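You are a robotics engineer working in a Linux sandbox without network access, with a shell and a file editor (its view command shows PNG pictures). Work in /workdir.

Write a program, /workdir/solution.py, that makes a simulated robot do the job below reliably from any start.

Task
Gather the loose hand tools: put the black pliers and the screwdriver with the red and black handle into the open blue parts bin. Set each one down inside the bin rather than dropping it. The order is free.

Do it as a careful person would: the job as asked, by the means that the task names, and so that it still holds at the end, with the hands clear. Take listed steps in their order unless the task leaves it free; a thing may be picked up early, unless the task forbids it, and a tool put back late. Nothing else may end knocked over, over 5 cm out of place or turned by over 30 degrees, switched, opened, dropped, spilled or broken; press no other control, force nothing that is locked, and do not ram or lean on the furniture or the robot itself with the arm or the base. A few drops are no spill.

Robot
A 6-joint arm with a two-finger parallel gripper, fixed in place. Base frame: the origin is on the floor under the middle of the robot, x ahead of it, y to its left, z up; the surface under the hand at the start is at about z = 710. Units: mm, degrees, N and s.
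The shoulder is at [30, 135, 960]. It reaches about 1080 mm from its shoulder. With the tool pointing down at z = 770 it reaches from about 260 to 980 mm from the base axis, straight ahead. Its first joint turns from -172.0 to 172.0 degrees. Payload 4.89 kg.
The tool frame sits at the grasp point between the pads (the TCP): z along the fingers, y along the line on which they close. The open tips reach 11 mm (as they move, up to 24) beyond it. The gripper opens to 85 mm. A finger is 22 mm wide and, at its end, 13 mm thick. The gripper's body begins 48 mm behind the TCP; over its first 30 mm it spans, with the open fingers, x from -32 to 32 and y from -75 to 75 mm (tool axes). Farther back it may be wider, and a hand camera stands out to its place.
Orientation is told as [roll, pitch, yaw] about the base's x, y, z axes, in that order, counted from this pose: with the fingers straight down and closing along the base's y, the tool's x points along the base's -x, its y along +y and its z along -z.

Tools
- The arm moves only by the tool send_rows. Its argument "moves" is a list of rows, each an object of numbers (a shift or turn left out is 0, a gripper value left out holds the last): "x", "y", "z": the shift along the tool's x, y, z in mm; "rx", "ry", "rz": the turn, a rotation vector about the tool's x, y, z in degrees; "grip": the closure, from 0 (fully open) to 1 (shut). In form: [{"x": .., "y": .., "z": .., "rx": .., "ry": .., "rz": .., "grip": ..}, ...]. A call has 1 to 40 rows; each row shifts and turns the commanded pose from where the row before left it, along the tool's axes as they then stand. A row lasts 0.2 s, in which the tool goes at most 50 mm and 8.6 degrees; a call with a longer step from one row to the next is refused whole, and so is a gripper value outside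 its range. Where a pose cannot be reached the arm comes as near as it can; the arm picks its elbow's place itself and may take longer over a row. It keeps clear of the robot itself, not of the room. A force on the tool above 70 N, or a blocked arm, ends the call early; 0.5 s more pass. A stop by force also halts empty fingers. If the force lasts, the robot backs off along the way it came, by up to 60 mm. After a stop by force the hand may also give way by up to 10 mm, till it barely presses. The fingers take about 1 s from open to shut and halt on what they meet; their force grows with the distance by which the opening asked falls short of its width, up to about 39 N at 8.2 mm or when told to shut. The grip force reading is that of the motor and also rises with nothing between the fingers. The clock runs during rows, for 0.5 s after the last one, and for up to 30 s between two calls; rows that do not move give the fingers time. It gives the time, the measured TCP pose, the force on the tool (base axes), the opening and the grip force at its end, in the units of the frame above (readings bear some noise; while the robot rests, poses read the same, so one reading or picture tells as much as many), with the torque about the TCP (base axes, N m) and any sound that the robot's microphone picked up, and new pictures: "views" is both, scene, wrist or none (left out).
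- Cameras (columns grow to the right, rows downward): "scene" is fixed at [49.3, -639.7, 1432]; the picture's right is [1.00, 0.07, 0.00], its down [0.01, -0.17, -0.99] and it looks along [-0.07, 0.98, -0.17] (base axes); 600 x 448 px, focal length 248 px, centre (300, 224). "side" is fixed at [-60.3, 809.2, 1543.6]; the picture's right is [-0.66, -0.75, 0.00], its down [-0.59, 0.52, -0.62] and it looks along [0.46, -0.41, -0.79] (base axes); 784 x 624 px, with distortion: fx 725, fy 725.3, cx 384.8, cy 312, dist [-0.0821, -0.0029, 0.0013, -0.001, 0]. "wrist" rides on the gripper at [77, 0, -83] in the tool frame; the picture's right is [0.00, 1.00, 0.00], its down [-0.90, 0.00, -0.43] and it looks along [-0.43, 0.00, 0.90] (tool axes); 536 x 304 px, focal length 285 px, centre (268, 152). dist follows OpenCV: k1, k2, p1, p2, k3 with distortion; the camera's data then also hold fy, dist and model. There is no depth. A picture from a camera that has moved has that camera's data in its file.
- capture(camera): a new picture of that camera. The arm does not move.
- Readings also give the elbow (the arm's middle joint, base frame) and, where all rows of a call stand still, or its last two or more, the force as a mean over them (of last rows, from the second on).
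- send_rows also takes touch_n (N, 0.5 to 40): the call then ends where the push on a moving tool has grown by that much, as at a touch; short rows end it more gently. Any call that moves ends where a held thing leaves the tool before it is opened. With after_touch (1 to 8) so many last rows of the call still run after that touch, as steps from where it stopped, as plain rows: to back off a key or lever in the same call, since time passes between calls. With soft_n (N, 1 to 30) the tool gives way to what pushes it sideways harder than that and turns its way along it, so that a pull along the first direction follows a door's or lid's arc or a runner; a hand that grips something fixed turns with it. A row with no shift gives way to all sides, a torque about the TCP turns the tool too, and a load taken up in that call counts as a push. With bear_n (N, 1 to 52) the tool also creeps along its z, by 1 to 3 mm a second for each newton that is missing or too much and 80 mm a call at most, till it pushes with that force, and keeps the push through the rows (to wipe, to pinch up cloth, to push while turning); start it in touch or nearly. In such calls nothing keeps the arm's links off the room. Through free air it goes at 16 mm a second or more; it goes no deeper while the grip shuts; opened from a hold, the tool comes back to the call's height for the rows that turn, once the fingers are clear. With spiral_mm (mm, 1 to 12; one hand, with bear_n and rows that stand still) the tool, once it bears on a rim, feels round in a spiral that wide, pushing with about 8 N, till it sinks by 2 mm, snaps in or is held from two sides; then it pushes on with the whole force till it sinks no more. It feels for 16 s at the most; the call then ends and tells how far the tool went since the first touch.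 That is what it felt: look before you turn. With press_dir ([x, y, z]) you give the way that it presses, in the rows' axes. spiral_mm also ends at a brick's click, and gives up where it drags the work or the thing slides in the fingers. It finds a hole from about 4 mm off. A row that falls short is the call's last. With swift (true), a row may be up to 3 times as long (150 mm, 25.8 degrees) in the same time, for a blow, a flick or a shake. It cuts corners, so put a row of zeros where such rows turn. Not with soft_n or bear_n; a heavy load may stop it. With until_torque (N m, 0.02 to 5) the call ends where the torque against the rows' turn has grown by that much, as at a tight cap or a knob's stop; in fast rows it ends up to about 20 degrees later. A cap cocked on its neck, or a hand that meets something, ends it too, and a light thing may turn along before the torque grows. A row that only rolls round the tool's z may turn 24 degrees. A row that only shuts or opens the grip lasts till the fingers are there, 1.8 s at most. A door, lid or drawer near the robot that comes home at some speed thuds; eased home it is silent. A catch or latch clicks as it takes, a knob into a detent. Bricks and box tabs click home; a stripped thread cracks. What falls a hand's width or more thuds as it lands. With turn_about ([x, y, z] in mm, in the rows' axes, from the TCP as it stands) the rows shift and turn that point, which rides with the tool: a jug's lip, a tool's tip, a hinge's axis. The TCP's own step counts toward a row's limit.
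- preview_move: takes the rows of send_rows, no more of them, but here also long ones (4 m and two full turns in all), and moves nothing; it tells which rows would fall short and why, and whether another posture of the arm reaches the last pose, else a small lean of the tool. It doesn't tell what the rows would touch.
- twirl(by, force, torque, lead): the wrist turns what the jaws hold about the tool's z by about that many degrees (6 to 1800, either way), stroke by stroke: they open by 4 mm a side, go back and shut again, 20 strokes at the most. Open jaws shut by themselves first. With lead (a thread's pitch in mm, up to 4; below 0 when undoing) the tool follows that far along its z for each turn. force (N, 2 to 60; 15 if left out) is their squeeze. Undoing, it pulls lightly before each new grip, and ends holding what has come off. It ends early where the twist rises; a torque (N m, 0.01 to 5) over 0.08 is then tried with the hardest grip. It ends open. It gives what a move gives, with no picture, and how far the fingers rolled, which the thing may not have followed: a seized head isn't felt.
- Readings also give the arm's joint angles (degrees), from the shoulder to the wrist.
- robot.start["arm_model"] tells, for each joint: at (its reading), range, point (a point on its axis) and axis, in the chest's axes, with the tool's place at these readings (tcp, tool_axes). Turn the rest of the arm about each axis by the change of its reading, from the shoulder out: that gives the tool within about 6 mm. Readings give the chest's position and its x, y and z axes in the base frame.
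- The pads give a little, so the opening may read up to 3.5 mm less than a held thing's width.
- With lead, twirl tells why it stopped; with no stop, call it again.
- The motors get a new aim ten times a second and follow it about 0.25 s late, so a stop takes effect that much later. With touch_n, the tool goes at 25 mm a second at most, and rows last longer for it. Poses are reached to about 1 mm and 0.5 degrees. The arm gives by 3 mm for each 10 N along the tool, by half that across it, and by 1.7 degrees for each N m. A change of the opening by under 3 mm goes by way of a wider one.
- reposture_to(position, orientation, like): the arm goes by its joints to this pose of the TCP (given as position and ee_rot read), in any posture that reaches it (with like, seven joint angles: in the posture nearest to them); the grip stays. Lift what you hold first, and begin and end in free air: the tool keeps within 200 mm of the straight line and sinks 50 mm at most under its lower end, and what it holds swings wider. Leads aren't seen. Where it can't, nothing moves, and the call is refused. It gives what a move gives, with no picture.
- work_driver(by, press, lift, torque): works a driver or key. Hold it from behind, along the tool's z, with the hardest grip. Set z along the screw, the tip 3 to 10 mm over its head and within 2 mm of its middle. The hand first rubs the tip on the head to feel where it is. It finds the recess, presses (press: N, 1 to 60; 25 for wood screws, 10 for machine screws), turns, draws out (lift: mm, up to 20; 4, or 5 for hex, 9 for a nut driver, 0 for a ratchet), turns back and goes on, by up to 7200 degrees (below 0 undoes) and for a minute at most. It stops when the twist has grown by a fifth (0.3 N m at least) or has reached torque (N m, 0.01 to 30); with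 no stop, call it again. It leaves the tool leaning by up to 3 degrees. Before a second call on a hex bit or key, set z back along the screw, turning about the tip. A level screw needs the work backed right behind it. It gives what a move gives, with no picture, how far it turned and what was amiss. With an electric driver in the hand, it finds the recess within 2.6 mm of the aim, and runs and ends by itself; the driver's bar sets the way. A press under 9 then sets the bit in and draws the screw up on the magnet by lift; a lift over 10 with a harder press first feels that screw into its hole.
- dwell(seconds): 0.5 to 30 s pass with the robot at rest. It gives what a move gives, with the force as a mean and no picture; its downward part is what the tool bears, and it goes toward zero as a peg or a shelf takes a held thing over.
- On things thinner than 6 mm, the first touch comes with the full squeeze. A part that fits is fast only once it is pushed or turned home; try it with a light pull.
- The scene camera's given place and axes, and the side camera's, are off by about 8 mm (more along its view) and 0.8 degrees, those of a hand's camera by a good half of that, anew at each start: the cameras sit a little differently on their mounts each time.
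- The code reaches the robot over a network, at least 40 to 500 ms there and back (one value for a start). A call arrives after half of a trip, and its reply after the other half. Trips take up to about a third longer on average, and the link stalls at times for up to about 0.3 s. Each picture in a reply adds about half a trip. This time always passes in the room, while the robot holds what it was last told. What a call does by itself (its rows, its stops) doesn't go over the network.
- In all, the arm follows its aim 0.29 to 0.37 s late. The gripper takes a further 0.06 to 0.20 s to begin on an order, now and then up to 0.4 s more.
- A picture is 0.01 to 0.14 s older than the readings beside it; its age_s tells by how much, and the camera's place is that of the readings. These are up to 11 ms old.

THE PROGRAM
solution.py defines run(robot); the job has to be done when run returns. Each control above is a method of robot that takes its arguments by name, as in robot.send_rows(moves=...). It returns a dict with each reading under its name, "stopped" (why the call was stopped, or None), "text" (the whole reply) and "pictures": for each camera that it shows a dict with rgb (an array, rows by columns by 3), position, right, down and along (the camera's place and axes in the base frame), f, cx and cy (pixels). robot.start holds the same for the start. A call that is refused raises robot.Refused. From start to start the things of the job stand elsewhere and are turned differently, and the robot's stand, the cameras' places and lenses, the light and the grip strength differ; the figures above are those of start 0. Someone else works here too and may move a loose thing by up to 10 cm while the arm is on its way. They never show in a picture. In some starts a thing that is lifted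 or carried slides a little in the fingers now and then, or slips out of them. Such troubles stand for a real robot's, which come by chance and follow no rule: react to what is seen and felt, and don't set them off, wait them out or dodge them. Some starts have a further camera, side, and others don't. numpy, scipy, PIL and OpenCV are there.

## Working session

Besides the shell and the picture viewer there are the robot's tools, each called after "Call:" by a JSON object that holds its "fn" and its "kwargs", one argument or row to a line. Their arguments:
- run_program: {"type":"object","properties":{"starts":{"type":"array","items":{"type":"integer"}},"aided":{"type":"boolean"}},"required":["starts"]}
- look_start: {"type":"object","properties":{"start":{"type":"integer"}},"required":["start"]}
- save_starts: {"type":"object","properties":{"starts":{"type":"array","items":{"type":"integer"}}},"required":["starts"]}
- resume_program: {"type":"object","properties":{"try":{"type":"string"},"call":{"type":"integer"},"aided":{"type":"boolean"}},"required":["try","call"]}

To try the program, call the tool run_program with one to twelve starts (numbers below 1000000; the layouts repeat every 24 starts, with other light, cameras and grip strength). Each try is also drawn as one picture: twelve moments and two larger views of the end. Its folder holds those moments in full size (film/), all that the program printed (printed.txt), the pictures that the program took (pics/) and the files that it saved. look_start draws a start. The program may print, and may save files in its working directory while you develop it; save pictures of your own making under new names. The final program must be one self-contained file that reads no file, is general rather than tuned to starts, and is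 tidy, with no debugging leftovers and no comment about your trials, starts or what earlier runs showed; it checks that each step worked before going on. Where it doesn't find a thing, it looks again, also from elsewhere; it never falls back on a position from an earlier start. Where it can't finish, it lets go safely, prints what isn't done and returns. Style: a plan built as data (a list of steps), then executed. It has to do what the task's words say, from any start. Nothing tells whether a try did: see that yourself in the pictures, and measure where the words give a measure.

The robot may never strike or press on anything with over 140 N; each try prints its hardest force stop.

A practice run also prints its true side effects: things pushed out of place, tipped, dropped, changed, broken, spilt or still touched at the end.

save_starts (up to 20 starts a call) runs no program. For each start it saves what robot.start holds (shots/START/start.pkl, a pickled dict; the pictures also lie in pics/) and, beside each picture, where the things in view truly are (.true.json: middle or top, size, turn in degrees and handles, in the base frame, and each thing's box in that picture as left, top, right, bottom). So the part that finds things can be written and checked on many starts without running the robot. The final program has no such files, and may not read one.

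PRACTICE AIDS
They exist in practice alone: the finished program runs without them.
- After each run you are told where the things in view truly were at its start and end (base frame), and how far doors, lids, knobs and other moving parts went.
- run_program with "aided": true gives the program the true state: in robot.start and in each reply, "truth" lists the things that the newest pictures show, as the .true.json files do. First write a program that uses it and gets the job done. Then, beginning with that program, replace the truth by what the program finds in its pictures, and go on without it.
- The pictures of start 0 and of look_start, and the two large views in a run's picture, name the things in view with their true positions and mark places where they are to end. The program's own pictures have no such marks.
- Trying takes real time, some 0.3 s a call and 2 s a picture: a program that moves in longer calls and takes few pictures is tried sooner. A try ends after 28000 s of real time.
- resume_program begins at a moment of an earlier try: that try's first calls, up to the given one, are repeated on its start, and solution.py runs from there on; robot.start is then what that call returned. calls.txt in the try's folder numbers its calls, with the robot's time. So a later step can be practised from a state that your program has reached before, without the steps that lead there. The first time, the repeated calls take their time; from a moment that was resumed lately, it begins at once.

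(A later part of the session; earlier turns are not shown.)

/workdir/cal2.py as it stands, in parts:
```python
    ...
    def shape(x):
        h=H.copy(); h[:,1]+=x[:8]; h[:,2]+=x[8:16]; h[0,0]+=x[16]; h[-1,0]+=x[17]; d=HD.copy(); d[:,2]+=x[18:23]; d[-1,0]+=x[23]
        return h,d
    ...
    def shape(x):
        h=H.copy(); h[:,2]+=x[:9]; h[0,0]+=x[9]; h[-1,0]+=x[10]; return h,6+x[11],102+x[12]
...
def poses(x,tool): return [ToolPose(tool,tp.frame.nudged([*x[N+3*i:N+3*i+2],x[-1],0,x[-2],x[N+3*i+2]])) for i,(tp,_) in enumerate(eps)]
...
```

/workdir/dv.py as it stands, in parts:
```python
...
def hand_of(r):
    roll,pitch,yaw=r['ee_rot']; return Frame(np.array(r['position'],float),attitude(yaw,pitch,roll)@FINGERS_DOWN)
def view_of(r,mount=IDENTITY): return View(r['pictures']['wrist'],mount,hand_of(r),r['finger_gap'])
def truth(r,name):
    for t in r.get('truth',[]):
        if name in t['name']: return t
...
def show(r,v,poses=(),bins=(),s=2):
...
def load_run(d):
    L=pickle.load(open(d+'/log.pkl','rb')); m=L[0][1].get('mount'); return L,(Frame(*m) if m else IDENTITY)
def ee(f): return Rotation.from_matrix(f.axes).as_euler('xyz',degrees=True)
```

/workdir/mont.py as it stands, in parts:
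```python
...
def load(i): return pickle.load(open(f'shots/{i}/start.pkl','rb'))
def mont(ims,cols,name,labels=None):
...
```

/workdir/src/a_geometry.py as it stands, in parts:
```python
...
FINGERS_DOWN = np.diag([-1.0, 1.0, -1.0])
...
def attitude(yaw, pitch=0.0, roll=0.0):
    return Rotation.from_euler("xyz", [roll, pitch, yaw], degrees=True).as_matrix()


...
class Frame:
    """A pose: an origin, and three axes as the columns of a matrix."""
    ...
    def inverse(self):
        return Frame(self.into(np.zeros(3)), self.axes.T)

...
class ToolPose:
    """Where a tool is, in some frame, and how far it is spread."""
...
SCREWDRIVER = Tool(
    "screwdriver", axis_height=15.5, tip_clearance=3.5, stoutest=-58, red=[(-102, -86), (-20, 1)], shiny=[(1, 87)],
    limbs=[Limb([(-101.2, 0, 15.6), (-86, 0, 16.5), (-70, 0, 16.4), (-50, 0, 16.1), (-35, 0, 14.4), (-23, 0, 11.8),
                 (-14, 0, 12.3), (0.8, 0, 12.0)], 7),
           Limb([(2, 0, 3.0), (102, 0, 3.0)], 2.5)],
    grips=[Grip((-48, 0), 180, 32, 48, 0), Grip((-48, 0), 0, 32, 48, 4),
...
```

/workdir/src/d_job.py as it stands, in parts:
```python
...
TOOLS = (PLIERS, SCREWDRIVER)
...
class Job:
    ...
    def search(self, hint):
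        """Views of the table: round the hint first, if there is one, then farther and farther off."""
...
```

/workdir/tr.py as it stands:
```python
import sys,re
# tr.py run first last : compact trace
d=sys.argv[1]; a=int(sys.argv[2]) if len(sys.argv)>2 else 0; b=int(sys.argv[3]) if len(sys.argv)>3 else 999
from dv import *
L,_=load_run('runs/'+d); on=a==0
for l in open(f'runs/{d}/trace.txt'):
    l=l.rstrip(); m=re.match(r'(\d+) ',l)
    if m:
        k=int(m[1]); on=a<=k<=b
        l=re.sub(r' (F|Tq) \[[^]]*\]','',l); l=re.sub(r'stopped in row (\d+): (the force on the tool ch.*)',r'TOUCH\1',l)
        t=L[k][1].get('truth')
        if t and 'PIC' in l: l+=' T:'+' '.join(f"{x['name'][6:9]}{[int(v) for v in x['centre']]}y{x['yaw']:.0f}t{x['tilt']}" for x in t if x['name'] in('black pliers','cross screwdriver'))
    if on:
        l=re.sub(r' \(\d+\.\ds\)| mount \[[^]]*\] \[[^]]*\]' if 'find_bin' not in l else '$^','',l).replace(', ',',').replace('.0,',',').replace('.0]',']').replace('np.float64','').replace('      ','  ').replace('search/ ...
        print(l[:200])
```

View /workdir/runs/024_start110/film.png

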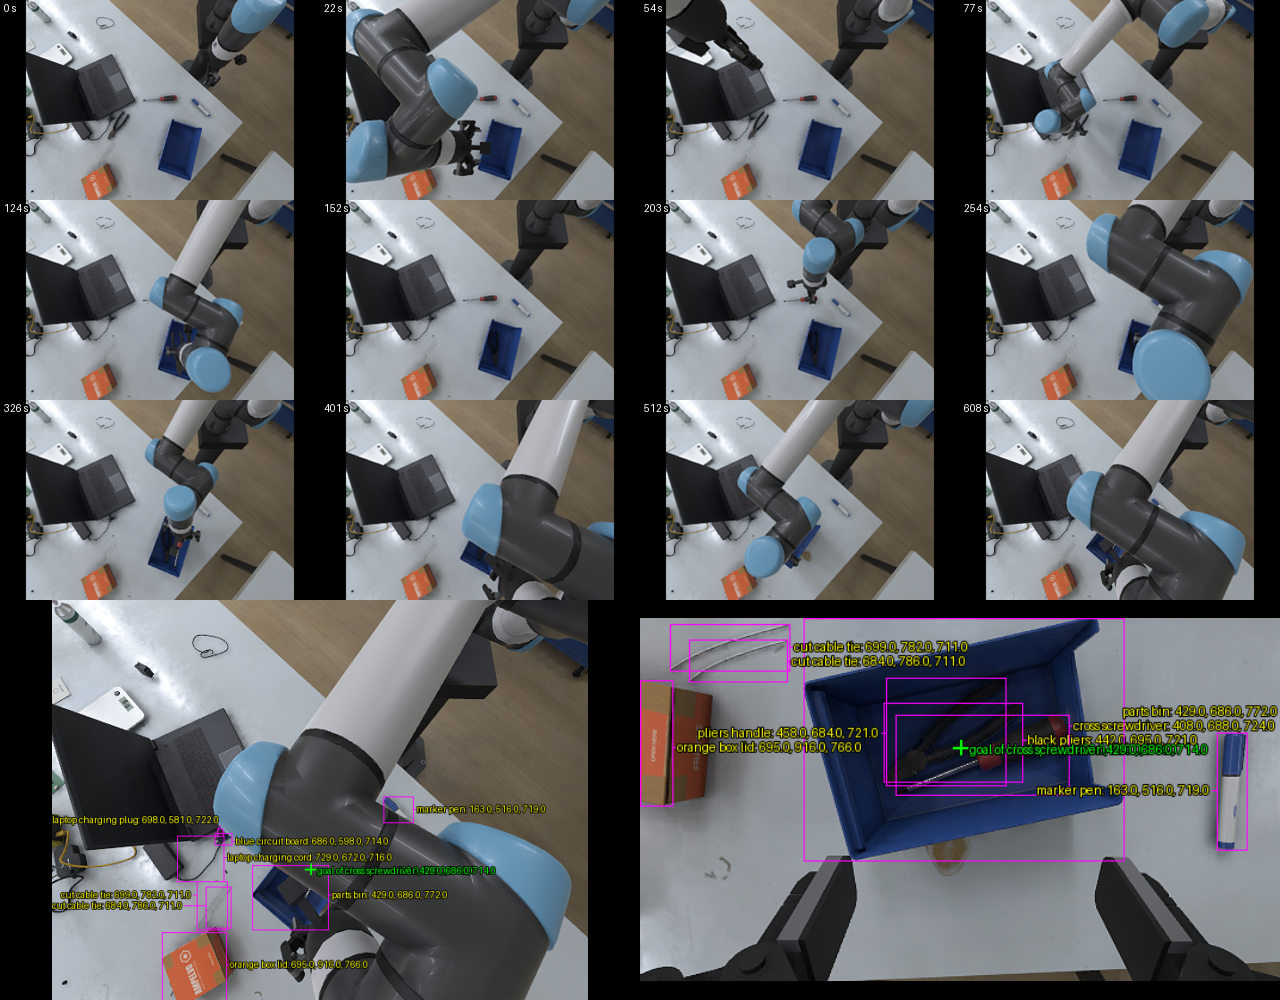

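```bash
cd /workdir && python tr.py 024_start110 49 82 | grep  "^[0-9]* .*PIC\|fit_tool" | cut -c1-190; cat > /tmp/t.py <<'EOF'
import sys,re; sys.path.insert(0,'/workdir')
from dv import *
L,m=load_run('runs/024_start110'); ims=[];lab=[]
for k in (50,51,55,58,63,70):
    r=L[k][1]; v=view_of(r,m); poses=[]
    for n,t in r.get('dbg',[]):
        if n=='fit_tool':
            a=re.findall(r'\[[^]]*\]',t); poses.append(ToolPose(SCREWDRIVER,Frame(np.array(eval(a[0])),attitude(*eval(a[1])[::-1]))))
    ims.append(cv2.resize(show(r,v,poses[:1]),None,fx=.7,fy=.7,interpolation=cv2.INTER_AREA));lab.append(str(k))
mont(ims,2,'v/m.png',lab)
EOF
python /tmp/t.py
```

```text
50 pick_up 222.9 err [0.1,0.3,-0.6] [356.9,473.2,887] [-0.1,0,-174.2] gap 33.4 29.6 j -141.8 PIC
  fit_tool sd [405,478.8,875] [0.1,0.8,5.5] sp 0.0 sup 0.95 inhand [-48.4,-0.7,-12] [-0,0.8,179.7]
51 set_down/line_up/carry 238.0 err [0.7,0.3,0.4] [274.1,687,888.3] [-14.8,-5.8,-100.9] gap 31.6 30.0 j 158.5 PIC
  fit_tool sd [278.1,732.7,867.7] [15.1,8.9,81.1] sp 0.0 sup 0.83 inhand [-47.5,-0.5,-16.6] [0,3.5,-178.9]
55 set_down/find_bin/look 262.6 err [1.1,-0.6,0.8] [264.6,762.3,1010.6] [-0.3,17.1,141.4] gap 31.6 30.0 j -70.5 PIC
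56 set_down/find_bin/look 268.9 err [1.6,-1.4,1.1] [352.1,731.3,1032.3] [0,16.9,1.6] gap 31.6 30.3 j 51.4 PIC
57 set_down/find_bin/look 275.0 err [2.1,-1.8,1.2] [264.4,760.4,1032.1] [-0.3,17.2,141.1] gap 31.6 30.0 j -70.2 PIC
58 set_down/line_up/carry 289.3 err [1.4,-1.2,0.8] [272,689.5,887.7] [-15,-3.7,-102.8] gap 31.6 29.4 j 160.2 PIC
  fit_tool sd [274.6,732.4,865.3] [15.4,7.2,81.5] sp 0.0 sup 0.55 inhand [-43.8,-1.7,-20.7] [0.1,4.5,-176.8]
  fit_tool sd [273.1,730.5,857.1] [16.2,18.8,82.6] sp 0.0 sup 0.87 inhand [-42.1,-0.5,-29] [0.3,15.9,-178.9]
60 set_down/line_up/find_bin/look 300.9 err [2.1,-1.4,0.5] [264.7,762.9,1009.7] [-0.2,16.9,141.4] gap 31.6 29.2 j -70.6 PIC
61 set_down/line_up/find_bin/look 307.2 err [1.8,-1.8,0.7] [394.5,715.6,1031.6] [0.4,16.9,-1.9] gap 31.6 29.5 j 51.7 PIC
62 set_down/line_up/find_bin/look 313.3 err [2.9,-1.4,1.2] [309.5,750.5,1032.1] [-0.2,17,137.9] gap 31.6 29.7 j -70.4 PIC
63 set_down/line_up/carry 325.7 err [2.5,-1.9,0.8] [309.4,676.1,887.7] [-15.5,15.1,-109.7] gap 31.6 29.9 j 161.7 PIC
  fit_tool sd [317.8,722.8,879.2] [14.5,-11.6,74.8] sp 0.0 sup 0.54 inhand [-42.9,-2.1,-21.8] [0.1,4.5,-176.6]
  fit_tool sd [316.6,723.6,868.8] [14.9,1.3,76] sp 0.0 sup 0.97 inhand [-40.6,-0.7,-31.9] [0.3,17.3,-178.8]
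67 set_down/find_bin/look 350.4 err [2.3,-2.8,1.3] [306.8,751.4,1010.6] [-0.2,17.2,137.9] gap 31.6 29.8 j -70.1 PIC
68 set_down/find_bin/look 356.8 err [2.6,-2.8,1.7] [393,715.4,1032.4] [0.3,16.9,-1.5] gap 31.6 29.9 j 51.4 PIC
69 set_down/find_bin/look 362.9 err [2.7,-2.8,2] [306.8,749.7,1032.3] [-0.3,16.9,138] gap 31.6 29.5 j -70.4 PIC
70 set_down/line_up/carry 376.6 err [3.1,-1.9,1.1] [310.6,677.2,887.4] [-15.7,16.6,-105] gap 31.6 30.1 j 156.3 PIC
  fit_tool sd [319.3,720.4,888] [15.5,-16.3,75.7] sp 0.0 sup 0.27 inhand [-42.3,0.6,-12.2] [0,0.5,-179.4]
  fit_tool sd [312.8,722.3,869.7] [15,-0.8,79.9] sp 0.0 sup 0.83 inhand [-37.3,-1.2,-31.1] [0.1,16.6,-179.5]
72 set_down/line_up/find_bin/look 388.6 err [2.8,-2.6,1.6] [307.5,751.8,1009.9] [-0.3,17.1,138.3] gap 31.6 30.0 j -70.6 PIC
73 set_down/line_up/find_bin/look 394.9 err [3.4,-3,1.6] [422.6,703.4,1031.6] [0.1,17,-4.1] gap 31.6 29.8 j 51.7 PIC
74 set_down/line_up/find_bin/look 401.1 err [4.3,-2.7,1.5] [338.4,741.4,1031.4] [-0.3,17.3,135.6] gap 31.6 30.0 j -70.2 PIC
75 set_down/line_up/carry 413.9 err [3.9,-2,1.5] [336.2,674.1,887.8] [-15.8,16.1,-114.9] gap 31.6 29.8 j 165.3 PIC
  fit_tool sd [350.6,712.2,886.8] [15.7,-15.5,65.3] sp 0.0 sup 0.32 inhand [-38.8,0.5,-12.6] [0,0.6,-180]
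  fit_tool sd [349.9,720.2,876.5] [15.1,-3,69.9] sp 0.0 sup 0.32 inhand [-42.6,-0.2,-25.1] [0.3,13.8,-178.9]
  fit_tool sd [354.4,712.3,897.6] [17.3,-27.4,61.1] sp 0.0 sup 0.23 inhand [-43.3,1,-2.1] [0.1,-11.9,179.7]
  fit_tool sd [347.6,719.5,868.5] [15.4,8.8,72] sp 0.0 sup 0.44 inhand [-38.8,0.1,-32.5] [0,25.8,-180]
  fit_tool sd [356.3,708.5,907.3] [20.4,-39.5,55.7] sp 0.0 sup 0.18 inhand [-43.5,1.6,8.5] [0.3,-24.8,179.3]
  fit_tool sd [340.8,714,855.3] [16.4,24.6,75.8] sp 0.0 sup 0.89 inhand [-27.6,-0.7,-43.7] [-0.7,42,178.9]
77 set_down/line_up/find_bin/look 426.9 err [3.5,-2.8,2] [336.8,743.1,1010.3] [-0.3,17.1,135.8] gap 31.6 29.8 j -70.3 PIC
78 set_down/line_up/find_bin/look 433.1 err [3.8,-3.9,2] [458.8,684.3,1031.8] [0.1,16.8,-7.1] gap 31.6 29.3 j 51.8 PIC
79 set_down/line_up/find_bin/look 439.3 err [4.5,-3.3,1.9] [376.7,727.3,1031.6] [-0.1,16.9,132.8] gap 31.6 30.0 j -70.5 PIC
81 set_down/line_up/carry 451.5 err [3.9,-2.8,1.7] [367.2,657.3,887.7] [-16.7,27.2,-119.5] gap 31.6 29.8 j 166.7 PIC
  fit_tool sd [379.6,697.2,894.1] [13.7,-26.2,67.1] sp 0.0 sup 0.50 inhand [-39.3,-4.7,-14.9] [0.1,2.5,-174.6]
  fit_tool sd [384.1,708,889.5] [15.4,-14.7,64.2] sp 0.0 sup 0.41 inhand [-47.5,-3.4,-24.4] [-0,12.9,179.8]
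  fit_tool sd [382.9,691.4,904.8] [18.3,-38.9,57.5] sp 0.0 sup 0.29 inhand [-41.1,-2.5,-2.7] [-0.2,-12,-178.9]
  fit_tool sd [380.6,705.6,879.2] [14.7,-2.3,69.3] sp 0.0 sup 0.44 inhand [-39.3,-3.1,-32] [0.7,26.2,-178.3]
  fit_tool sd [385.8,687.4,915.3] [23.6,-50.6,49.8] sp 0.0 sup 0.26 inhand [-44.1,-1.1,8.5] [-0.1,-24.8,-179.8]
  fit_tool sd [377.8,701.7,872] [15.2,10,72.1] sp 0.0 sup 0.75 inhand [-31.8,-2.3,-36.3] [0.8,38.8,-178.7]
  fit_tool sd [380.6,676.1,920.8] [32.3,-65.1,39.2] sp 0.0 sup 0.10 inhand [-35.6,-3.1,18.8] [-1.6,-40.1,-177.5]
```

View /workdir/v/m.png

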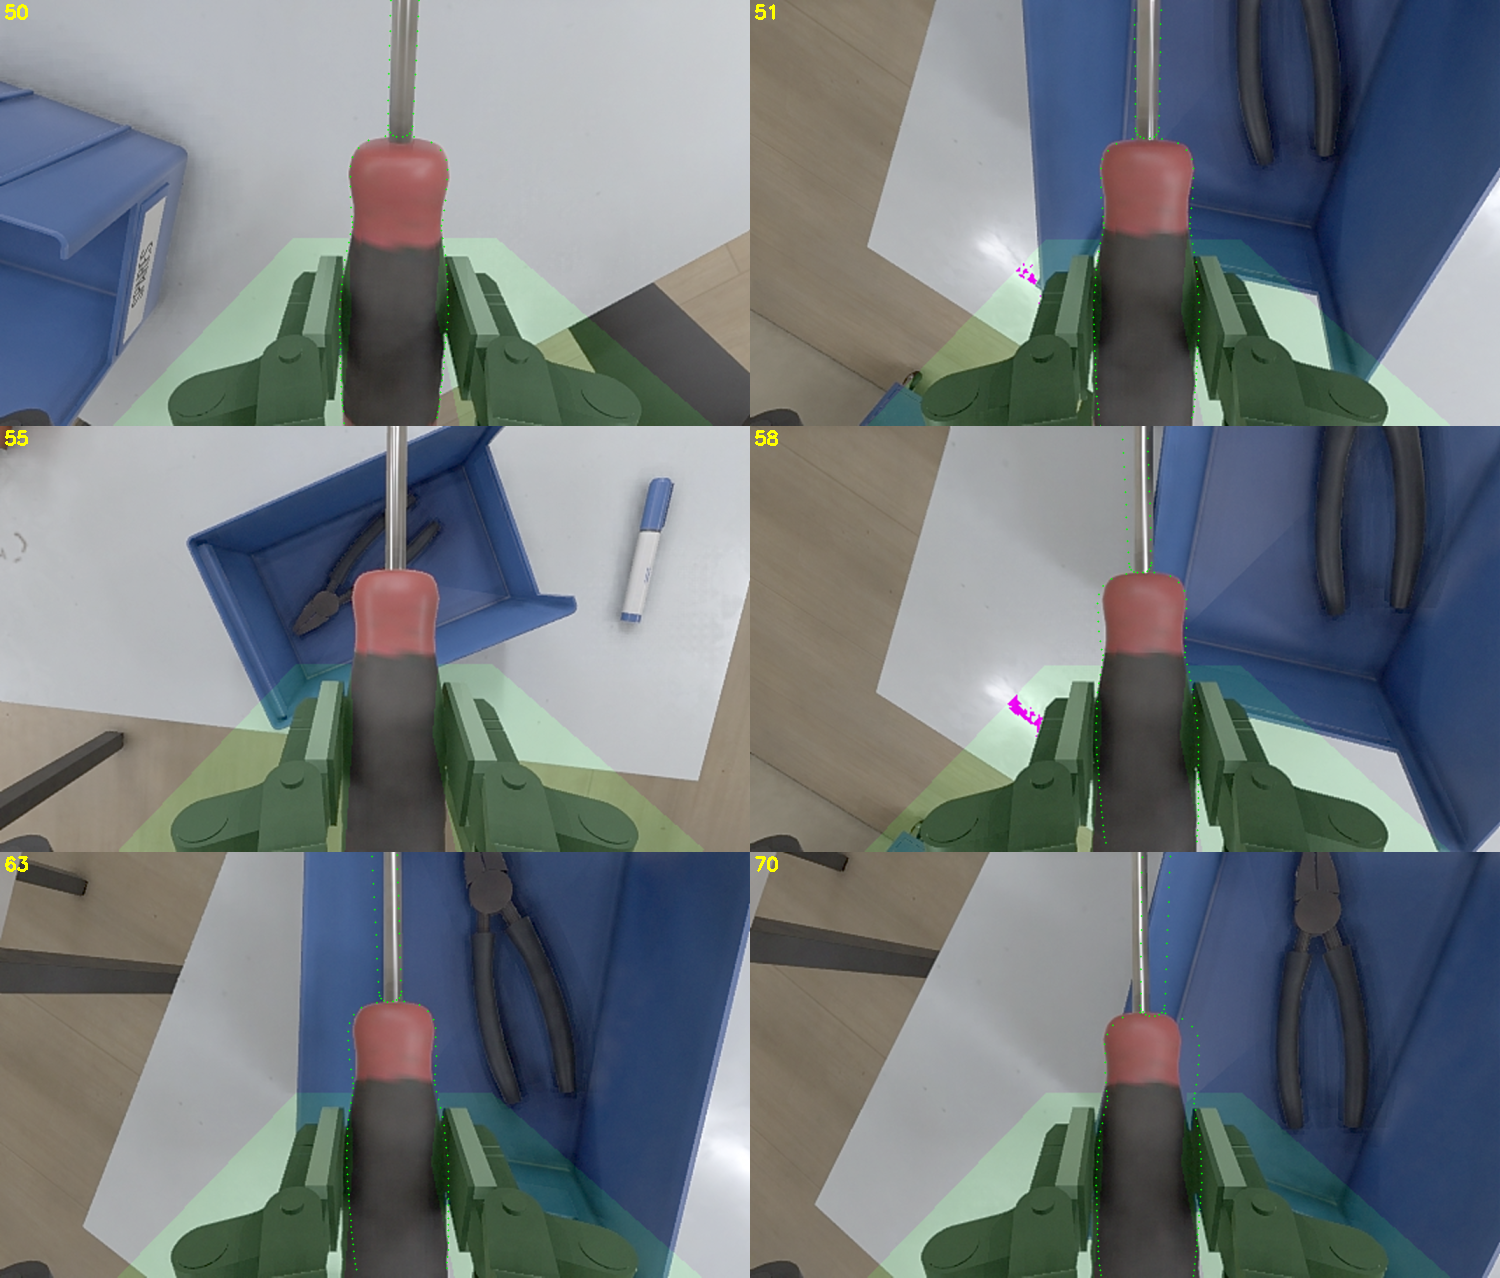

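```bash
cd /workdir && cat > t19.py <<'EOF'
# collect in-hand pictures with truth
from dv import *
import re
out=[]
for d in sorted(glob.glob('runs/0[012]*')):
    if not os.path.exists(d+'/log.pkl') or d<'runs/009': continue
    L,m=load_run(d)
    for k,(tag,r) in enumerate(L):
        if not r.get('pictures') or not r.get('truth') or not 8<r['finger_gap']<52 or r['finger_force']<10: continue
        h=hand_of(r)
        for tool in TOOLS:
            t=truth(r,'cross screwdriver' if tool is SCREWDRIVER else 'black pliers')
            if t is None or np.linalg.norm(np.array(t['centre'])-h.origin)>75: continue
            fits=[]
            for n,x in r.get('dbg',[]):
                if n=='fit_tool' and x.startswith(tool.name):
                    a=re.findall(r'\[[^]]*\]',x); fits.append((float(re.search(r'sup (\S+)',x)[1]),Frame(np.array(eval(a[0])),attitude(*eval(a[1])[::-1]))))
            out.append(dict(run=d[5:],k=k,tag=tag,tool=tool.name,t=t,r={q:r[q] for q in('pictures','position','ee_rot','finger_gap')},m=(m.origin,m.axes),fits=[(s,f.origin,f.axes) for s,f in fits]))
pickle.dump(out,open('held.pkl','wb')); print(len(out))
for name in ('screwdriver','pliers'):
  rows=[]
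  for o in out:
    if o['tool']!=name or not o['fits']: continue
    s,c,a=max(o['fits'],key=lambda f:f[0]); t=o['t']; h=hand_of(o['r'])
    fp=np.degrees(np.arcsin(-a[2,0])); rel=ee(Frame(np.zeros(3),FINGERS_DOWN)*h.inverse()*Frame(c,a))
    rows.append((abs(abs(fp)-t['tilt']),o['run'],o['k'],o['tag'][-18:],round(s,2),'fit',round(fp,1),'true',t['tilt'],'rel',rel.round(),(c-t['centre']).round(),t.get('foot_top_z')))
  rows.sort(key=lambda r:-r[0]); print(name,len(rows),np.percentile([r[0] for r in rows],[50,90,97]))
  for r in rows[:14]: print(*r[1:])
print(out[0]['t'])
EOF
python t19.py; cat runs/024_start110/calls.txt | sed -n 48,60p | cut -c1-200
```

```text
599
screwdriver 286 [  6.8 145.2 172. ]
020_start87 374 pick_up 0.92 fit -0.0 true 173 rel [ -0.   5. 178.] [-2.  2.  8.] [841.0, 896.0]
009_start1 58 pick_up 0.88 fit 0.1 true 173 rel [  0.   0. 180.] [1. 0. 8.] [839.0, 894.0]
016_start79 112 /rests_in_bin/view 0.8 fit 0.1 true 173 rel [  15.    5. -180.] [-2.  1.  9.] [694.0, 749.0]
019_start87 36 pick_up 0.93 fit -0.1 true 173 rel [  0.  -0. 178.] [-3.  1.  7.] [843.0, 898.0]
013_start58 88 pick_up 0.93 fit 0.3 true 173 rel [  0.   0. 180.] [ 0. -0. 10.] [841.0, 896.0]
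016_start77 80 pick_up 0.89 fit 0.4 true 173 rel [ -0.   0. 179.] [0. 1. 7.] [839.0, 895.0]
016_start79 108 e_up/line_up/carry 0.95 fit 0.7 true 173 rel [ 15.   6. 179.] [-1.  1.  8.] [832.0, 889.0]
020_start86 135 pick_up 0.88 fit 0.7 true 173 rel [  0.   0. 180.] [-0.  0.  9.] [841.0, 897.0]
016_start79 107 pick_up 0.88 fit -0.9 true 173 rel [ 15.   4. 180.] [-2.  1. 10.] [833.0, 888.0]
022_start86 125 pick_up 0.85 fit 1.0 true 173 rel [  -0.  -30. -179.] [3. 2. 8.] [839.0, 894.0]
016_start74 154 /rests_in_bin/view 0.91 fit 0.4 true 172 rel [ -5.  -2. 178.] [ 1. -2. 10.] [693.0, 751.0]
023_start86 107 pick_up 0.95 fit 1.6 true 173 rel [  -0.  -30. -180.] [ 3. -4.  8.] [841.0, 896.0]
016_start74 150 e_up/line_up/carry 0.96 fit -0.9 true 170 rel [ -5.  -2. 179.] [ 2. -2. 13.] [828.0, 892.0]
016_start74 149 pick_up 0.89 fit -1.2 true 170 rel [ -5.  -2. 179.] [ 1. -1. 12.] [831.0, 891.0]
pliers 236 [  1.4   8.9 165.4]
017_start83 61 pick_up 0.94 fit -0.1 true 180 rel [-1.  0.  5.] [ 2.  7. -2.] [860.0, 874.0]
016_start79 50 pick_up 0.8 fit -0.8 true 180 rel [ 0. -1. -0.] [ 2.  6. -0.] [864.0, 878.0]
017_start83 62 e_up/line_up/carry 0.94 fit -0.0 true 177 rel [-1.  0.  5.] [ 4.  6. -2.] [858.0, 874.0]
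017_start83 66 /rests_in_bin/view 0.92 fit -0.7 true 177 rel [ 1. -1.  5.] [ 4.  6. -2.] [713.0, 730.0]
016_start79 55 /rests_in_bin/view 0.91 fit 1.5 true 175 rel [ 1.  1. -0.] [ 5. -3. -1.] [713.0, 734.0]
016_start79 51 e_up/line_up/carry 0.93 fit 0.7 true 174 rel [ 1. -0. -0.] [ 5. -3. -2.] [860.0, 882.0]
016_start74 39 /rests_in_bin/view 0.79 fit 2.1 true 168 rel [   6.   18. -177.] [-9.  0.  3.] [710.0, 739.0]
016_start74 35 pick_up 0.8 fit -1.3 true 167 rel [   7.   18. -176.] [-5. -7.  3.] [846.0, 873.0]
016_start74 36 e_up/line_up/carry 0.68 fit 7.0 true 167 rel [   6.   25. -174.] [-8.  0. 10.] [844.0, 875.0]
013_start53 54 pick_up 0.89 fit -1.7 true 16 rel [ -7.  18. 174.] [5. 6. 5.] [847.0, 872.0]
013_start53 83 e_up/line_up/carry 0.54 fit 6.9 true 20 rel [ -9.  27. 170.] [  2. -25.  14.] [825.0, 866.0]
013_start53 108 /rests_in_bin/view 0.83 fit 0.5 true 13 rel [ -7.  22. 176.] [1. 8. 3.] [713.0, 736.0]
013_start53 55 e_up/line_up/carry 0.87 fit 3.2 true 15 rel [ -7.  21. 174.] [0. 8. 8.] [843.0, 873.0]
009_start1 27 /rests_in_bin/view 0.94 fit -0.7 true 12 rel [ 2. -1.  6.] [-6. -2. -3.] [714.0, 739.0]
{'name': 'black pliers', 'centre': [606.0, 675.0, 867.0], 'size': [172.0, 38.0, 14.0], 'yaw': -121.0, 'tilt': 4, 'foot_top_z': [858.0, 875.0]}
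48 217.2 s send_rows
49 219.4 s send_rows
50 222.9 s send_rows
51 238.0 s send_rows
52 244.5 s send_rows
53 250.7 s send_rows
54 254.0 s send_rows
55 262.6 s send_rows
56 268.9 s send_rows
57 275.0 s send_rows
58 289.3 s send_rows
59 292.3 s send_rows
60 300.9 s send_rows
```

```bash
cd /workdir && cat > t20.py <<'EOF'
from dv import *
H=pickle.load(open('held.pkl','rb'))
def true_pitch(t):
    L,W,T=t['size']; ext=t['foot_top_z'][1]-t['foot_top_z'][0]; c=abs(np.cos(np.radians(t['tilt'])))
    best=None
    for p in np.radians(np.arange(0,80,.1)):
        cr=min(c/np.cos(p),1); sr=np.sqrt(1-cr*cr); e=abs(L*np.sin(p)+np.cos(p)*(W*sr+T*cr)-ext)
        if best is None or e<best[0]: best=(e,np.degrees(p))
    return best[1]
if __name__=='__main__':
  print([o['t'] for o in H if o['tool']=='screwdriver'][0])
  for name in ('screwdriver','pliers'):
    rows=[]
    for o in H:
        if o['tool']!=name or not o['fits']: continue
        s,c,a=max(o['fits'],key=lambda f:f[0]); t=o['t']; h=hand_of(o['r'])
        fp=np.degrees(np.arcsin(-a[2,0])); rel=ee(Frame(np.zeros(3),FINGERS_DOWN)*h.inverse()*Frame(c,a)); tp=true_pitch(t)
        rows.append((tp-abs(fp),o['run'],o['k'],o['tag'][-18:],round(s,2),'fit',round(fp,1),'true',round(tp,1),'rel',rel.round(),(c-t['centre']).round()))
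    rows.sort(key=lambda r:-abs(r[0])); print(name,len(rows),np.percentile([r[0] for r in rows],[3,10,50,90,97]))
    for r in rows[:14]+rows[14::20]: print(*r[1:])
EOF
python t20.py
```

```text
{'name': 'cross screwdriver', 'centre': [404.0, 569.0, 866.0], 'size': [204.0, 34.0, 31.0], 'yaw': -40.0, 'tilt': 173, 'foot_top_z': [839.0, 894.0], 'handles': [[361.0, 605.0, 874.0]]}
screwdriver 286 [-7.9 -2.5 -0.2  5.1  6.7]
022_start92 162 pick_up 0.74 fit 38.7 true 24.1 rel [   5.   11. -177.] [-1.  3. -4.]
020_start86 169 pick_up 0.55 fit 16.9 true 31.2 rel [  -0.  -11. -179.] [-3. -9.  9.]
010_start2 47 /rests_in_bin/view 0.79 fit 15.1 true 1.8 rel [ -0.   7. 180.] [-0. -1. -2.]
020_start86 185 e_up/line_up/carry 0.65 fit 15.1 true 2.8 rel [  0.  -4. 177.] [ 2. -2. -2.]
022_start92 166 /rests_in_bin/view 0.62 fit 12.5 true 1.0 rel [   5.   11. -178.] [ 1.  1. -6.]
020_start87 536 e_up/line_up/carry 0.42 fit 1.3 true 11.6 rel [-20.   5. 179.] [30.  3.  4.]
011_start44 41 pick_up 0.92 fit 9.5 true 0.0 rel [   0.    9. -180.] [ 0. -1. -4.]
013_start57 38 pick_up 0.79 fit 9.3 true 0.0 rel [ -1.   9. 177.] [-0. -0. -4.]
013_start57 55 pick_up 0.74 fit 8.9 true 0.0 rel [ -0.   9. 178.] [ 0.  1. -4.]
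009_start1 59 down/line_up/carry 0.82 fit 5.3 true 14.0 rel [ -0.  -2. 180.] [-7.  2. 12.]
020_start86 190 /rests_in_bin/view 0.7 fit 10.2 true 1.5 rel [  0.  -4. 177.] [-2.  1. -2.]
023_start86 178 pick_up 0.79 fit 22.4 true 31.0 rel [-0.  1.  1.] [ 4.  4. 10.]
022_start87 201 pick_up 0.75 fit 6.5 true 14.7 rel [  11.    9. -176.] [-3.  1. -8.]
022_start86 126 e_up/line_up/carry 0.84 fit 2.2 true 10.3 rel [  -1.  -28. -179.] [-4. -7. 12.]
023_start92 76 pick_up 0.82 fit 8.4 true 0.3 rel [ -0.   8. 180.] [ 1.  1. -3.]
020_start87 432 pick_up 0.85 fit 1.1 true 6.7 rel [  -0.    1. -180.] [ 0. -2.  9.]
009_start1 63 /rests_in_bin/view 0.86 fit 4.6 true 9.0 rel [  0.  -4. 179.] [-4.  1.  7.]
012_start62 50 /rests_in_bin/view 0.87 fit 4.5 true 1.7 rel [  0.  -5. 178.] [-1. -1.  1.]
020_start86 186 e_up/line_up/carry 0.68 fit -2.6 true 4.6 rel [  0. -14. 178.] [-3.  4.  2.]
012_start71 71 down/line_up/carry 0.89 fit 5.3 true 7.1 rel [ -0.  -1. 179.] [ 0. -2.  3.]
016_start77 65 pick_up 0.96 fit 1.6 true 0.1 rel [-0.  2. -0.] [-0. -0. -2.]
013_start55 80 pick_up 0.89 fit 1.3 true 0.0 rel [  0. -14. 179.] [ 2. -1.  0.]
013_start57 56 e_up/line_up/carry 0.92 fit -2.4 true 1.5 rel [ -0.  -1. 179.] [2. 0. 3.]
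019_start86 24 pick_up 0.79 fit 0.8 true 0.1 rel [  0.   1. 180.] [-0. -0.  1.]
017_start84 37 pick_up 0.97 fit -0.5 true 0.0 rel [  0.  -0. 179.] [-0.  1.  1.]
023_start92 102 pick_up 0.92 fit 2.5 true 2.1 rel [ -20.  -28. -176.] [5. 1. 2.]
012_start61 43 pick_up 0.86 fit 0.2 true 0.0 rel [  0.   0. 179.] [ 1. -0.  2.]
016_start78 54 pick_up 0.77 fit 0.4 true 0.3 rel [   0.    0. -180.] [0. 1. 1.]
pliers 236 [-2.8 -1.6 -0.4  0.5  1.6]
016_start73 41 e_up/line_up/carry 0.65 fit 14.7 true 6.5 rel [-4.  9. -6.] [ 5. 10.  1.]
022_start87 41 pick_up 0.86 fit -36.0 true 28.0 rel [ -0.   1. 174.] [ 0.  4. -1.]
023_start93 42 pick_up 0.96 fit -34.5 true 29.5 rel [ -2. -22.   7.] [-5.  4. -2.]
022_start86 39 pick_up 0.82 fit -29.0 true 24.1 rel [   0.   -1. -176.] [-8. -0. -1.]
013_start49 38 pick_up 0.82 fit -4.8 true 0.0 rel [  -9.    1. -174.] [-4. -6.  1.]
013_start49 39 e_up/line_up/carry 0.78 fit 0.2 true 4.9 rel [  -9.    1. -173.] [-5. -4.  2.]
016_start74 36 e_up/line_up/carry 0.68 fit 7.0 true 3.0 rel [   6.   25. -174.] [-8.  0. 10.]
013_start53 65 e_up/line_up/carry 0.54 fit 6.4 true 2.7 rel [ -6.  26. 172.] [  2. -28.  13.]
013_start53 74 e_up/line_up/carry 0.56 fit -5.5 true 8.9 rel [ -7.  20. 172.] [ -1. -28.   9.]
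016_start78 35 pick_up 0.83 fit -2.8 true 0.0 rel [ -0.   2. 175.] [2. 7. 2.]
022_start86 40 e_up/line_up/carry 0.78 fit -1.7 true 4.4 rel [   1.   -3. -176.] [-6.  5. -0.]
020_start91 162 e_up/line_up/carry 0.85 fit 2.3 true 0.0 rel [ 7.  4. -5.] [ 7. -1.  2.]
010_start2 27 /rests_in_bin/view 0.89 fit 2.4 true 0.1 rel [-1.  3.  4.] [ 6. -3.  2.]
022_start91 62 /rests_in_bin/view 0.9 fit 3.5 true 1.2 rel [-12.   4.   5.] [-6. -1. -2.]
016_start78 36 e_up/line_up/carry 0.84 fit 0.2 true 2.2 rel [ -1.   2. 175.] [-2.  7.  2.]
013_start58 53 /rests_in_bin/view 0.92 fit 1.5 true 0.0 rel [-6. -2.  6.] [ 7.  3. -1.]
011_start46 33 down/line_up/carry 0.95 fit -1.3 true 0.3 rel [-1. -1. -6.] [ 7. -1. -0.]
013_start53 56 e_up/line_up/carry 0.56 fit 5.3 true 4.5 rel [ -6.  26. 173.] [  1. -28.  14.]
012_start65 22 down/line_up/carry 0.94 fit 0.8 true 0.1 rel [-2.  1.  5.] [ 6. -2.  1.]
013_start58 49 e_up/line_up/carry 0.95 fit 0.4 true 1.0 rel [-7. -3.  6.] [7. 3. 0.]
018_start85 22 e_up/line_up/carry 0.93 fit -1.0 true 0.5 rel [-0. -1.  6.] [-5. -3. -1.]
020_start90 21 e_up/line_up/carry 0.93 fit -7.4 true 7.1 rel [-1.  0.  5.] [ 5. -6. -3.]
023_start91 38 e_up/line_up/carry 0.95 fit 2.2 true 2.5 rel [ 6.  7. -7.] [-7.  0. -2.]
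010_start12 20 down/line_up/carry 0.94 fit -0.3 true 0.1 rel [-2. -1.  5.] [-7. -5.  1.]
012_start67 23 /rests_in_bin/view 0.95 fit 0.3 true 0.2 rel [1. 1. 5.] [ 7. -4. -2.]
017_start82 21 pick_up 0.8 fit 0.3 true 0.3 rel [-0.  0.  5.] [ 5. -5. -1.]
```

```bash
cd /workdir && cat > solution.py <<'EOF'
def run(robot):
    r = robot.capture(camera="wrist")
    print(robot.start["position"], robot.start["ee_rot"])
    for t in r.get("truth", []):
        if "screw" in t["name"] or "bin" in t["name"]: print(t)
EOF
```

```text
(no output)
```

Call:
{"fn": "resume_program", "kwargs": {
  "try": "024_start110",
  "call": 51,
  "aided": true
}}

```text
start 110: the program ran to its end; ended at 234 s after 1 calls; force stops 0; side effects: none; picture: runs/025_start110/film.png
truly, at the start (base frame, mm): black pliers middle [642.0, 641.0, 717.0], turned -120.0 degrees; parts bin top [303.0, 732.0, 714.0], turned -16.0 degrees; cross screwdriver middle [408.0, 474.0, 725.0], turned 6.0 degrees; marker pen middle [163.0, 516.0, 719.0], turned -45.0 degrees; parts bin middle [303.0, 732.0, 772.0], turned -16.0 degrees
truly, at the end (base frame, mm): black pliers middle [313.0, 746.0, 721.0], turned -86.0 degrees; parts bin top [303.0, 732.0, 714.0], turned -16.0 degrees; cross screwdriver middle [413.0, 435.0, 718.0], turned 20.0 degrees; parts bin middle [303.0, 732.0, 772.0], turned -16.0 degrees; pliers handle middle [332.0, 740.0, 721.0], turned to 0.7 degrees (shut 0.0, open 30.0); marker pen middle [163.0, 516.0, 719.0], turned -45.0 degrees
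truly, parts that move: pliers handle turns from 0 (shut) to 30 (open) degrees: -0 at the start, -0 to 1.1 on the way, 0.7 at the end; orange box lid turns from 0 (shut) to 120 (open) degrees: 2 at the start, 2 to 2 on the way, 2 at the end; black laptop lid turns from 0 (shut) to 105 (open) degrees: 107 at the start, 107 to 107 on the way, 107 at the end; space bar slides from 0 (shut) to 2 (open) mm: -0 at the start, -0 to -0 on the way, -0 at the end
[274.7, 688.4, 888.1] [-14.7, -6.2, -101.2]
{'name': 'parts bin', 'top': [303.0, 732.0, 714.0], 'size': [136.0, 221.0], 'yaw': -16.0}
{'name': 'cross screwdriver', 'centre': [413.0, 435.0, 718.0], 'size': [204.0, 34.0, 31.0], 'yaw': 20.0, 'tilt': 173, 'foot_top_z': [690.0, 745.0], 'handles': [[360.0, 416.0, 725.0]]}
{'name': 'parts bin', 'centre': [303.0, 732.0, 772.0], 'size': [150.0, 235.0, 125.0], 'yaw': -16.0, 'tilt': 0, 'foot_top_z': [710.0, 835.0], 'handles': [[272.0, 622.0, 775.0]]}
```

Call:
{"fn": "resume_program", "kwargs": {
  "try": "024_start110",
  "call": 53,
  "aided": true
}}

```text
start 110: the program ran to its end; ended at 246 s after 1 calls; force stops 0; side effects: none; picture: runs/026_start110/film.png
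truly, at the start (base frame, mm): black pliers middle [642.0, 641.0, 717.0], turned -120.0 degrees; parts bin top [303.0, 732.0, 714.0], turned -16.0 degrees; cross screwdriver middle [408.0, 474.0, 725.0], turned 6.0 degrees; marker pen middle [163.0, 516.0, 719.0], turned -45.0 degrees; parts bin middle [303.0, 732.0, 772.0], turned -16.0 degrees
truly, at the end (base frame, mm): black pliers middle [313.0, 746.0, 721.0], turned -86.0 degrees; parts bin top [303.0, 732.0, 714.0], turned -16.0 degrees; cross screwdriver middle [413.0, 435.0, 718.0], turned 20.0 degrees; parts bin middle [303.0, 732.0, 772.0], turned -16.0 degrees; pliers handle middle [332.0, 740.0, 721.0], turned to 0.7 degrees (shut 0.0, open 30.0); marker pen middle [163.0, 516.0, 719.0], turned -45.0 degrees; sleeve offcut middle [668.0, 695.0, 711.0], turned -45.0 degrees; blue circuit board middle [686.0, 598.0, 714.0], turned 31.0 degrees; cut cable tie middle [684.0, 786.0, 711.0]; laptop charging plug middle [698.0, 581.0, 722.0], turned 117.0 degrees; cut cable tie middle [699.0, 782.0, 711.0]
truly, parts that move: pliers handle turns from 0 (shut) to 30 (open) degrees: 0.7 at the start, 0.7 to 0.7 on the way, 0.7 at the end
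[274.3, 688.5, 756.2] [-14.8, -4.0, -103.3]
{'name': 'parts bin', 'top': [303.0, 732.0, 714.0], 'size': [136.0, 221.0], 'yaw': -16.0}
{'name': 'cross screwdriver', 'centre': [413.0, 435.0, 718.0], 'size': [204.0, 34.0, 31.0], 'yaw': 20.0, 'tilt': 173, 'foot_top_z': [690.0, 745.0], 'handles': [[360.0, 416.0, 725.0]]}
{'name': 'parts bin', 'centre': [303.0, 732.0, 772.0], 'size': [150.0, 235.0, 125.0], 'yaw': -16.0, 'tilt': 0, 'foot_top_z': [710.0, 835.0], 'handles': [[272.0, 622.0, 775.0]]}
```

Call:
{"fn": "resume_program", "kwargs": {
  "try": "024_start110",
  "call": 58,
  "aided": true
}}

```text
start 110: the program ran to its end; ended at 285 s after 1 calls; force stops 0; side effects: none; picture: runs/027_start110/film.png
truly, at the start (base frame, mm): black pliers middle [642.0, 641.0, 717.0], turned -120.0 degrees; parts bin top [303.0, 732.0, 714.0], turned -16.0 degrees; cross screwdriver middle [408.0, 474.0, 725.0], turned 6.0 degrees; marker pen middle [163.0, 516.0, 719.0], turned -45.0 degrees; parts bin middle [303.0, 732.0, 772.0], turned -16.0 degrees
truly, at the end (base frame, mm): black pliers middle [313.0, 746.0, 721.0], turned -86.0 degrees; parts bin top [303.0, 732.0, 714.0], turned -16.0 degrees; cross screwdriver middle [413.0, 435.0, 718.0], turned 20.0 degrees; parts bin middle [303.0, 732.0, 772.0], turned -16.0 degrees; pliers handle middle [332.0, 740.0, 721.0], turned to 0.7 degrees (shut 0.0, open 30.0); marker pen middle [163.0, 516.0, 719.0], turned -45.0 degrees; sleeve offcut middle [668.0, 695.0, 711.0], turned -45.0 degrees
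truly, parts that move: pliers handle turns from 0 (shut) to 30 (open) degrees: 0.7 at the start, 0.7 to 0.7 on the way, 0.7 at the end
[272.9, 690.5, 872.7] [-14.8, -4.1, -103.4]
{'name': 'parts bin', 'top': [303.0, 732.0, 714.0], 'size': [136.0, 221.0], 'yaw': -16.0}
{'name': 'cross screwdriver', 'centre': [413.0, 435.0, 718.0], 'size': [204.0, 34.0, 31.0], 'yaw': 20.0, 'tilt': 173, 'foot_top_z': [690.0, 745.0], 'handles': [[360.0, 416.0, 725.0]]}
{'name': 'parts bin', 'centre': [303.0, 732.0, 772.0], 'size': [150.0, 235.0, 125.0], 'yaw': -16.0, 'tilt': 0, 'foot_top_z': [710.0, 835.0], 'handles': [[272.0, 622.0, 775.0]]}
```

Call:
{"fn": "resume_program", "kwargs": {
  "try": "024_start110",
  "call": 63,
  "aided": true
}}

```text
start 110: the program ran to its end; ended at 321 s after 1 calls; force stops 0; side effects: none; picture: runs/028_start110/film.png
truly, at the start (base frame, mm): black pliers middle [642.0, 641.0, 717.0], turned -120.0 degrees; parts bin top [303.0, 732.0, 714.0], turned -16.0 degrees; cross screwdriver middle [408.0, 474.0, 725.0], turned 6.0 degrees; marker pen middle [163.0, 516.0, 719.0], turned -45.0 degrees; parts bin middle [303.0, 732.0, 772.0], turned -16.0 degrees
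truly, at the end (base frame, mm): black pliers middle [313.0, 746.0, 721.0], turned -86.0 degrees; parts bin top [303.0, 732.0, 714.0], turned -16.0 degrees; cross screwdriver middle [413.0, 435.0, 718.0], turned 20.0 degrees; parts bin middle [303.0, 732.0, 772.0], turned -16.0 degrees; pliers handle middle [332.0, 740.0, 721.0], turned to 0.7 degrees (shut 0.0, open 30.0); marker pen middle [163.0, 516.0, 719.0], turned -45.0 degrees; sleeve offcut middle [668.0, 695.0, 711.0], turned -45.0 degrees; blue circuit board middle [686.0, 598.0, 714.0], turned 31.0 degrees; cut cable tie middle [684.0, 786.0, 711.0]; laptop charging plug middle [698.0, 581.0, 722.0], turned 117.0 degrees; cut cable tie middle [699.0, 782.0, 711.0]; laptop charging cord middle [729.0, 672.0, 716.0]
truly, parts that move: pliers handle turns from 0 (shut) to 30 (open) degrees: 0.7 at the start, 0.7 to 0.7 on the way, 0.7 at the end; orange box lid turns from 0 (shut) to 120 (open) degrees: 2 at the start, 2 to 2 on the way, 2 at the end
[310.4, 677.6, 873.1] [-15.4, 15.2, -109.9]
{'name': 'parts bin', 'top': [303.0, 732.0, 714.0], 'size': [136.0, 221.0], 'yaw': -16.0}
{'name': 'cross screwdriver', 'centre': [413.0, 435.0, 718.0], 'size': [204.0, 34.0, 31.0], 'yaw': 20.0, 'tilt': 173, 'foot_top_z': [690.0, 745.0], 'handles': [[360.0, 416.0, 725.0]]}
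{'name': 'parts bin', 'centre': [303.0, 732.0, 772.0], 'size': [150.0, 235.0, 125.0], 'yaw': -16.0, 'tilt': 0, 'foot_top_z': [710.0, 835.0], 'handles': [[272.0, 622.0, 775.0]]}
```

```bash
cd /workdir && cat > /tmp/t.py <<'EOF'
import sys; sys.path.insert(0,'/workdir')
from dv import *
H=[o for o in pickle.load(open('held.pkl','rb')) if o['tool']=='screwdriver' and o['fits']]
def rel(o):
    s,c,a=max(o['fits'],key=lambda f:f[0]); return ee(Frame(np.zeros(3),FINGERS_DOWN)*hand_of(o['r']).inverse()*Frame(c,a))
A=[o for o in H if abs(rel(o)[2])>90]; print(len(A),len(H))
ims=[];lab=[]
for o in A[::6][:42]:
    a=o['r']['pictures']['wrist']['rgb']; h,w=a.shape[:2]
    a=(255*(a/255.)**.6).astype(np.uint8)
    ims.append(cv2.resize(a[:130,w//2-28:w//2+42],None,fx=2,fy=2,interpolation=cv2.INTER_CUBIC)); lab.append(o['run'][-2:]+':'+str(o['k']))
mont(ims,11,'v/m.png',lab)
EOF
python /tmp/t.py
```

```text
260 286
```

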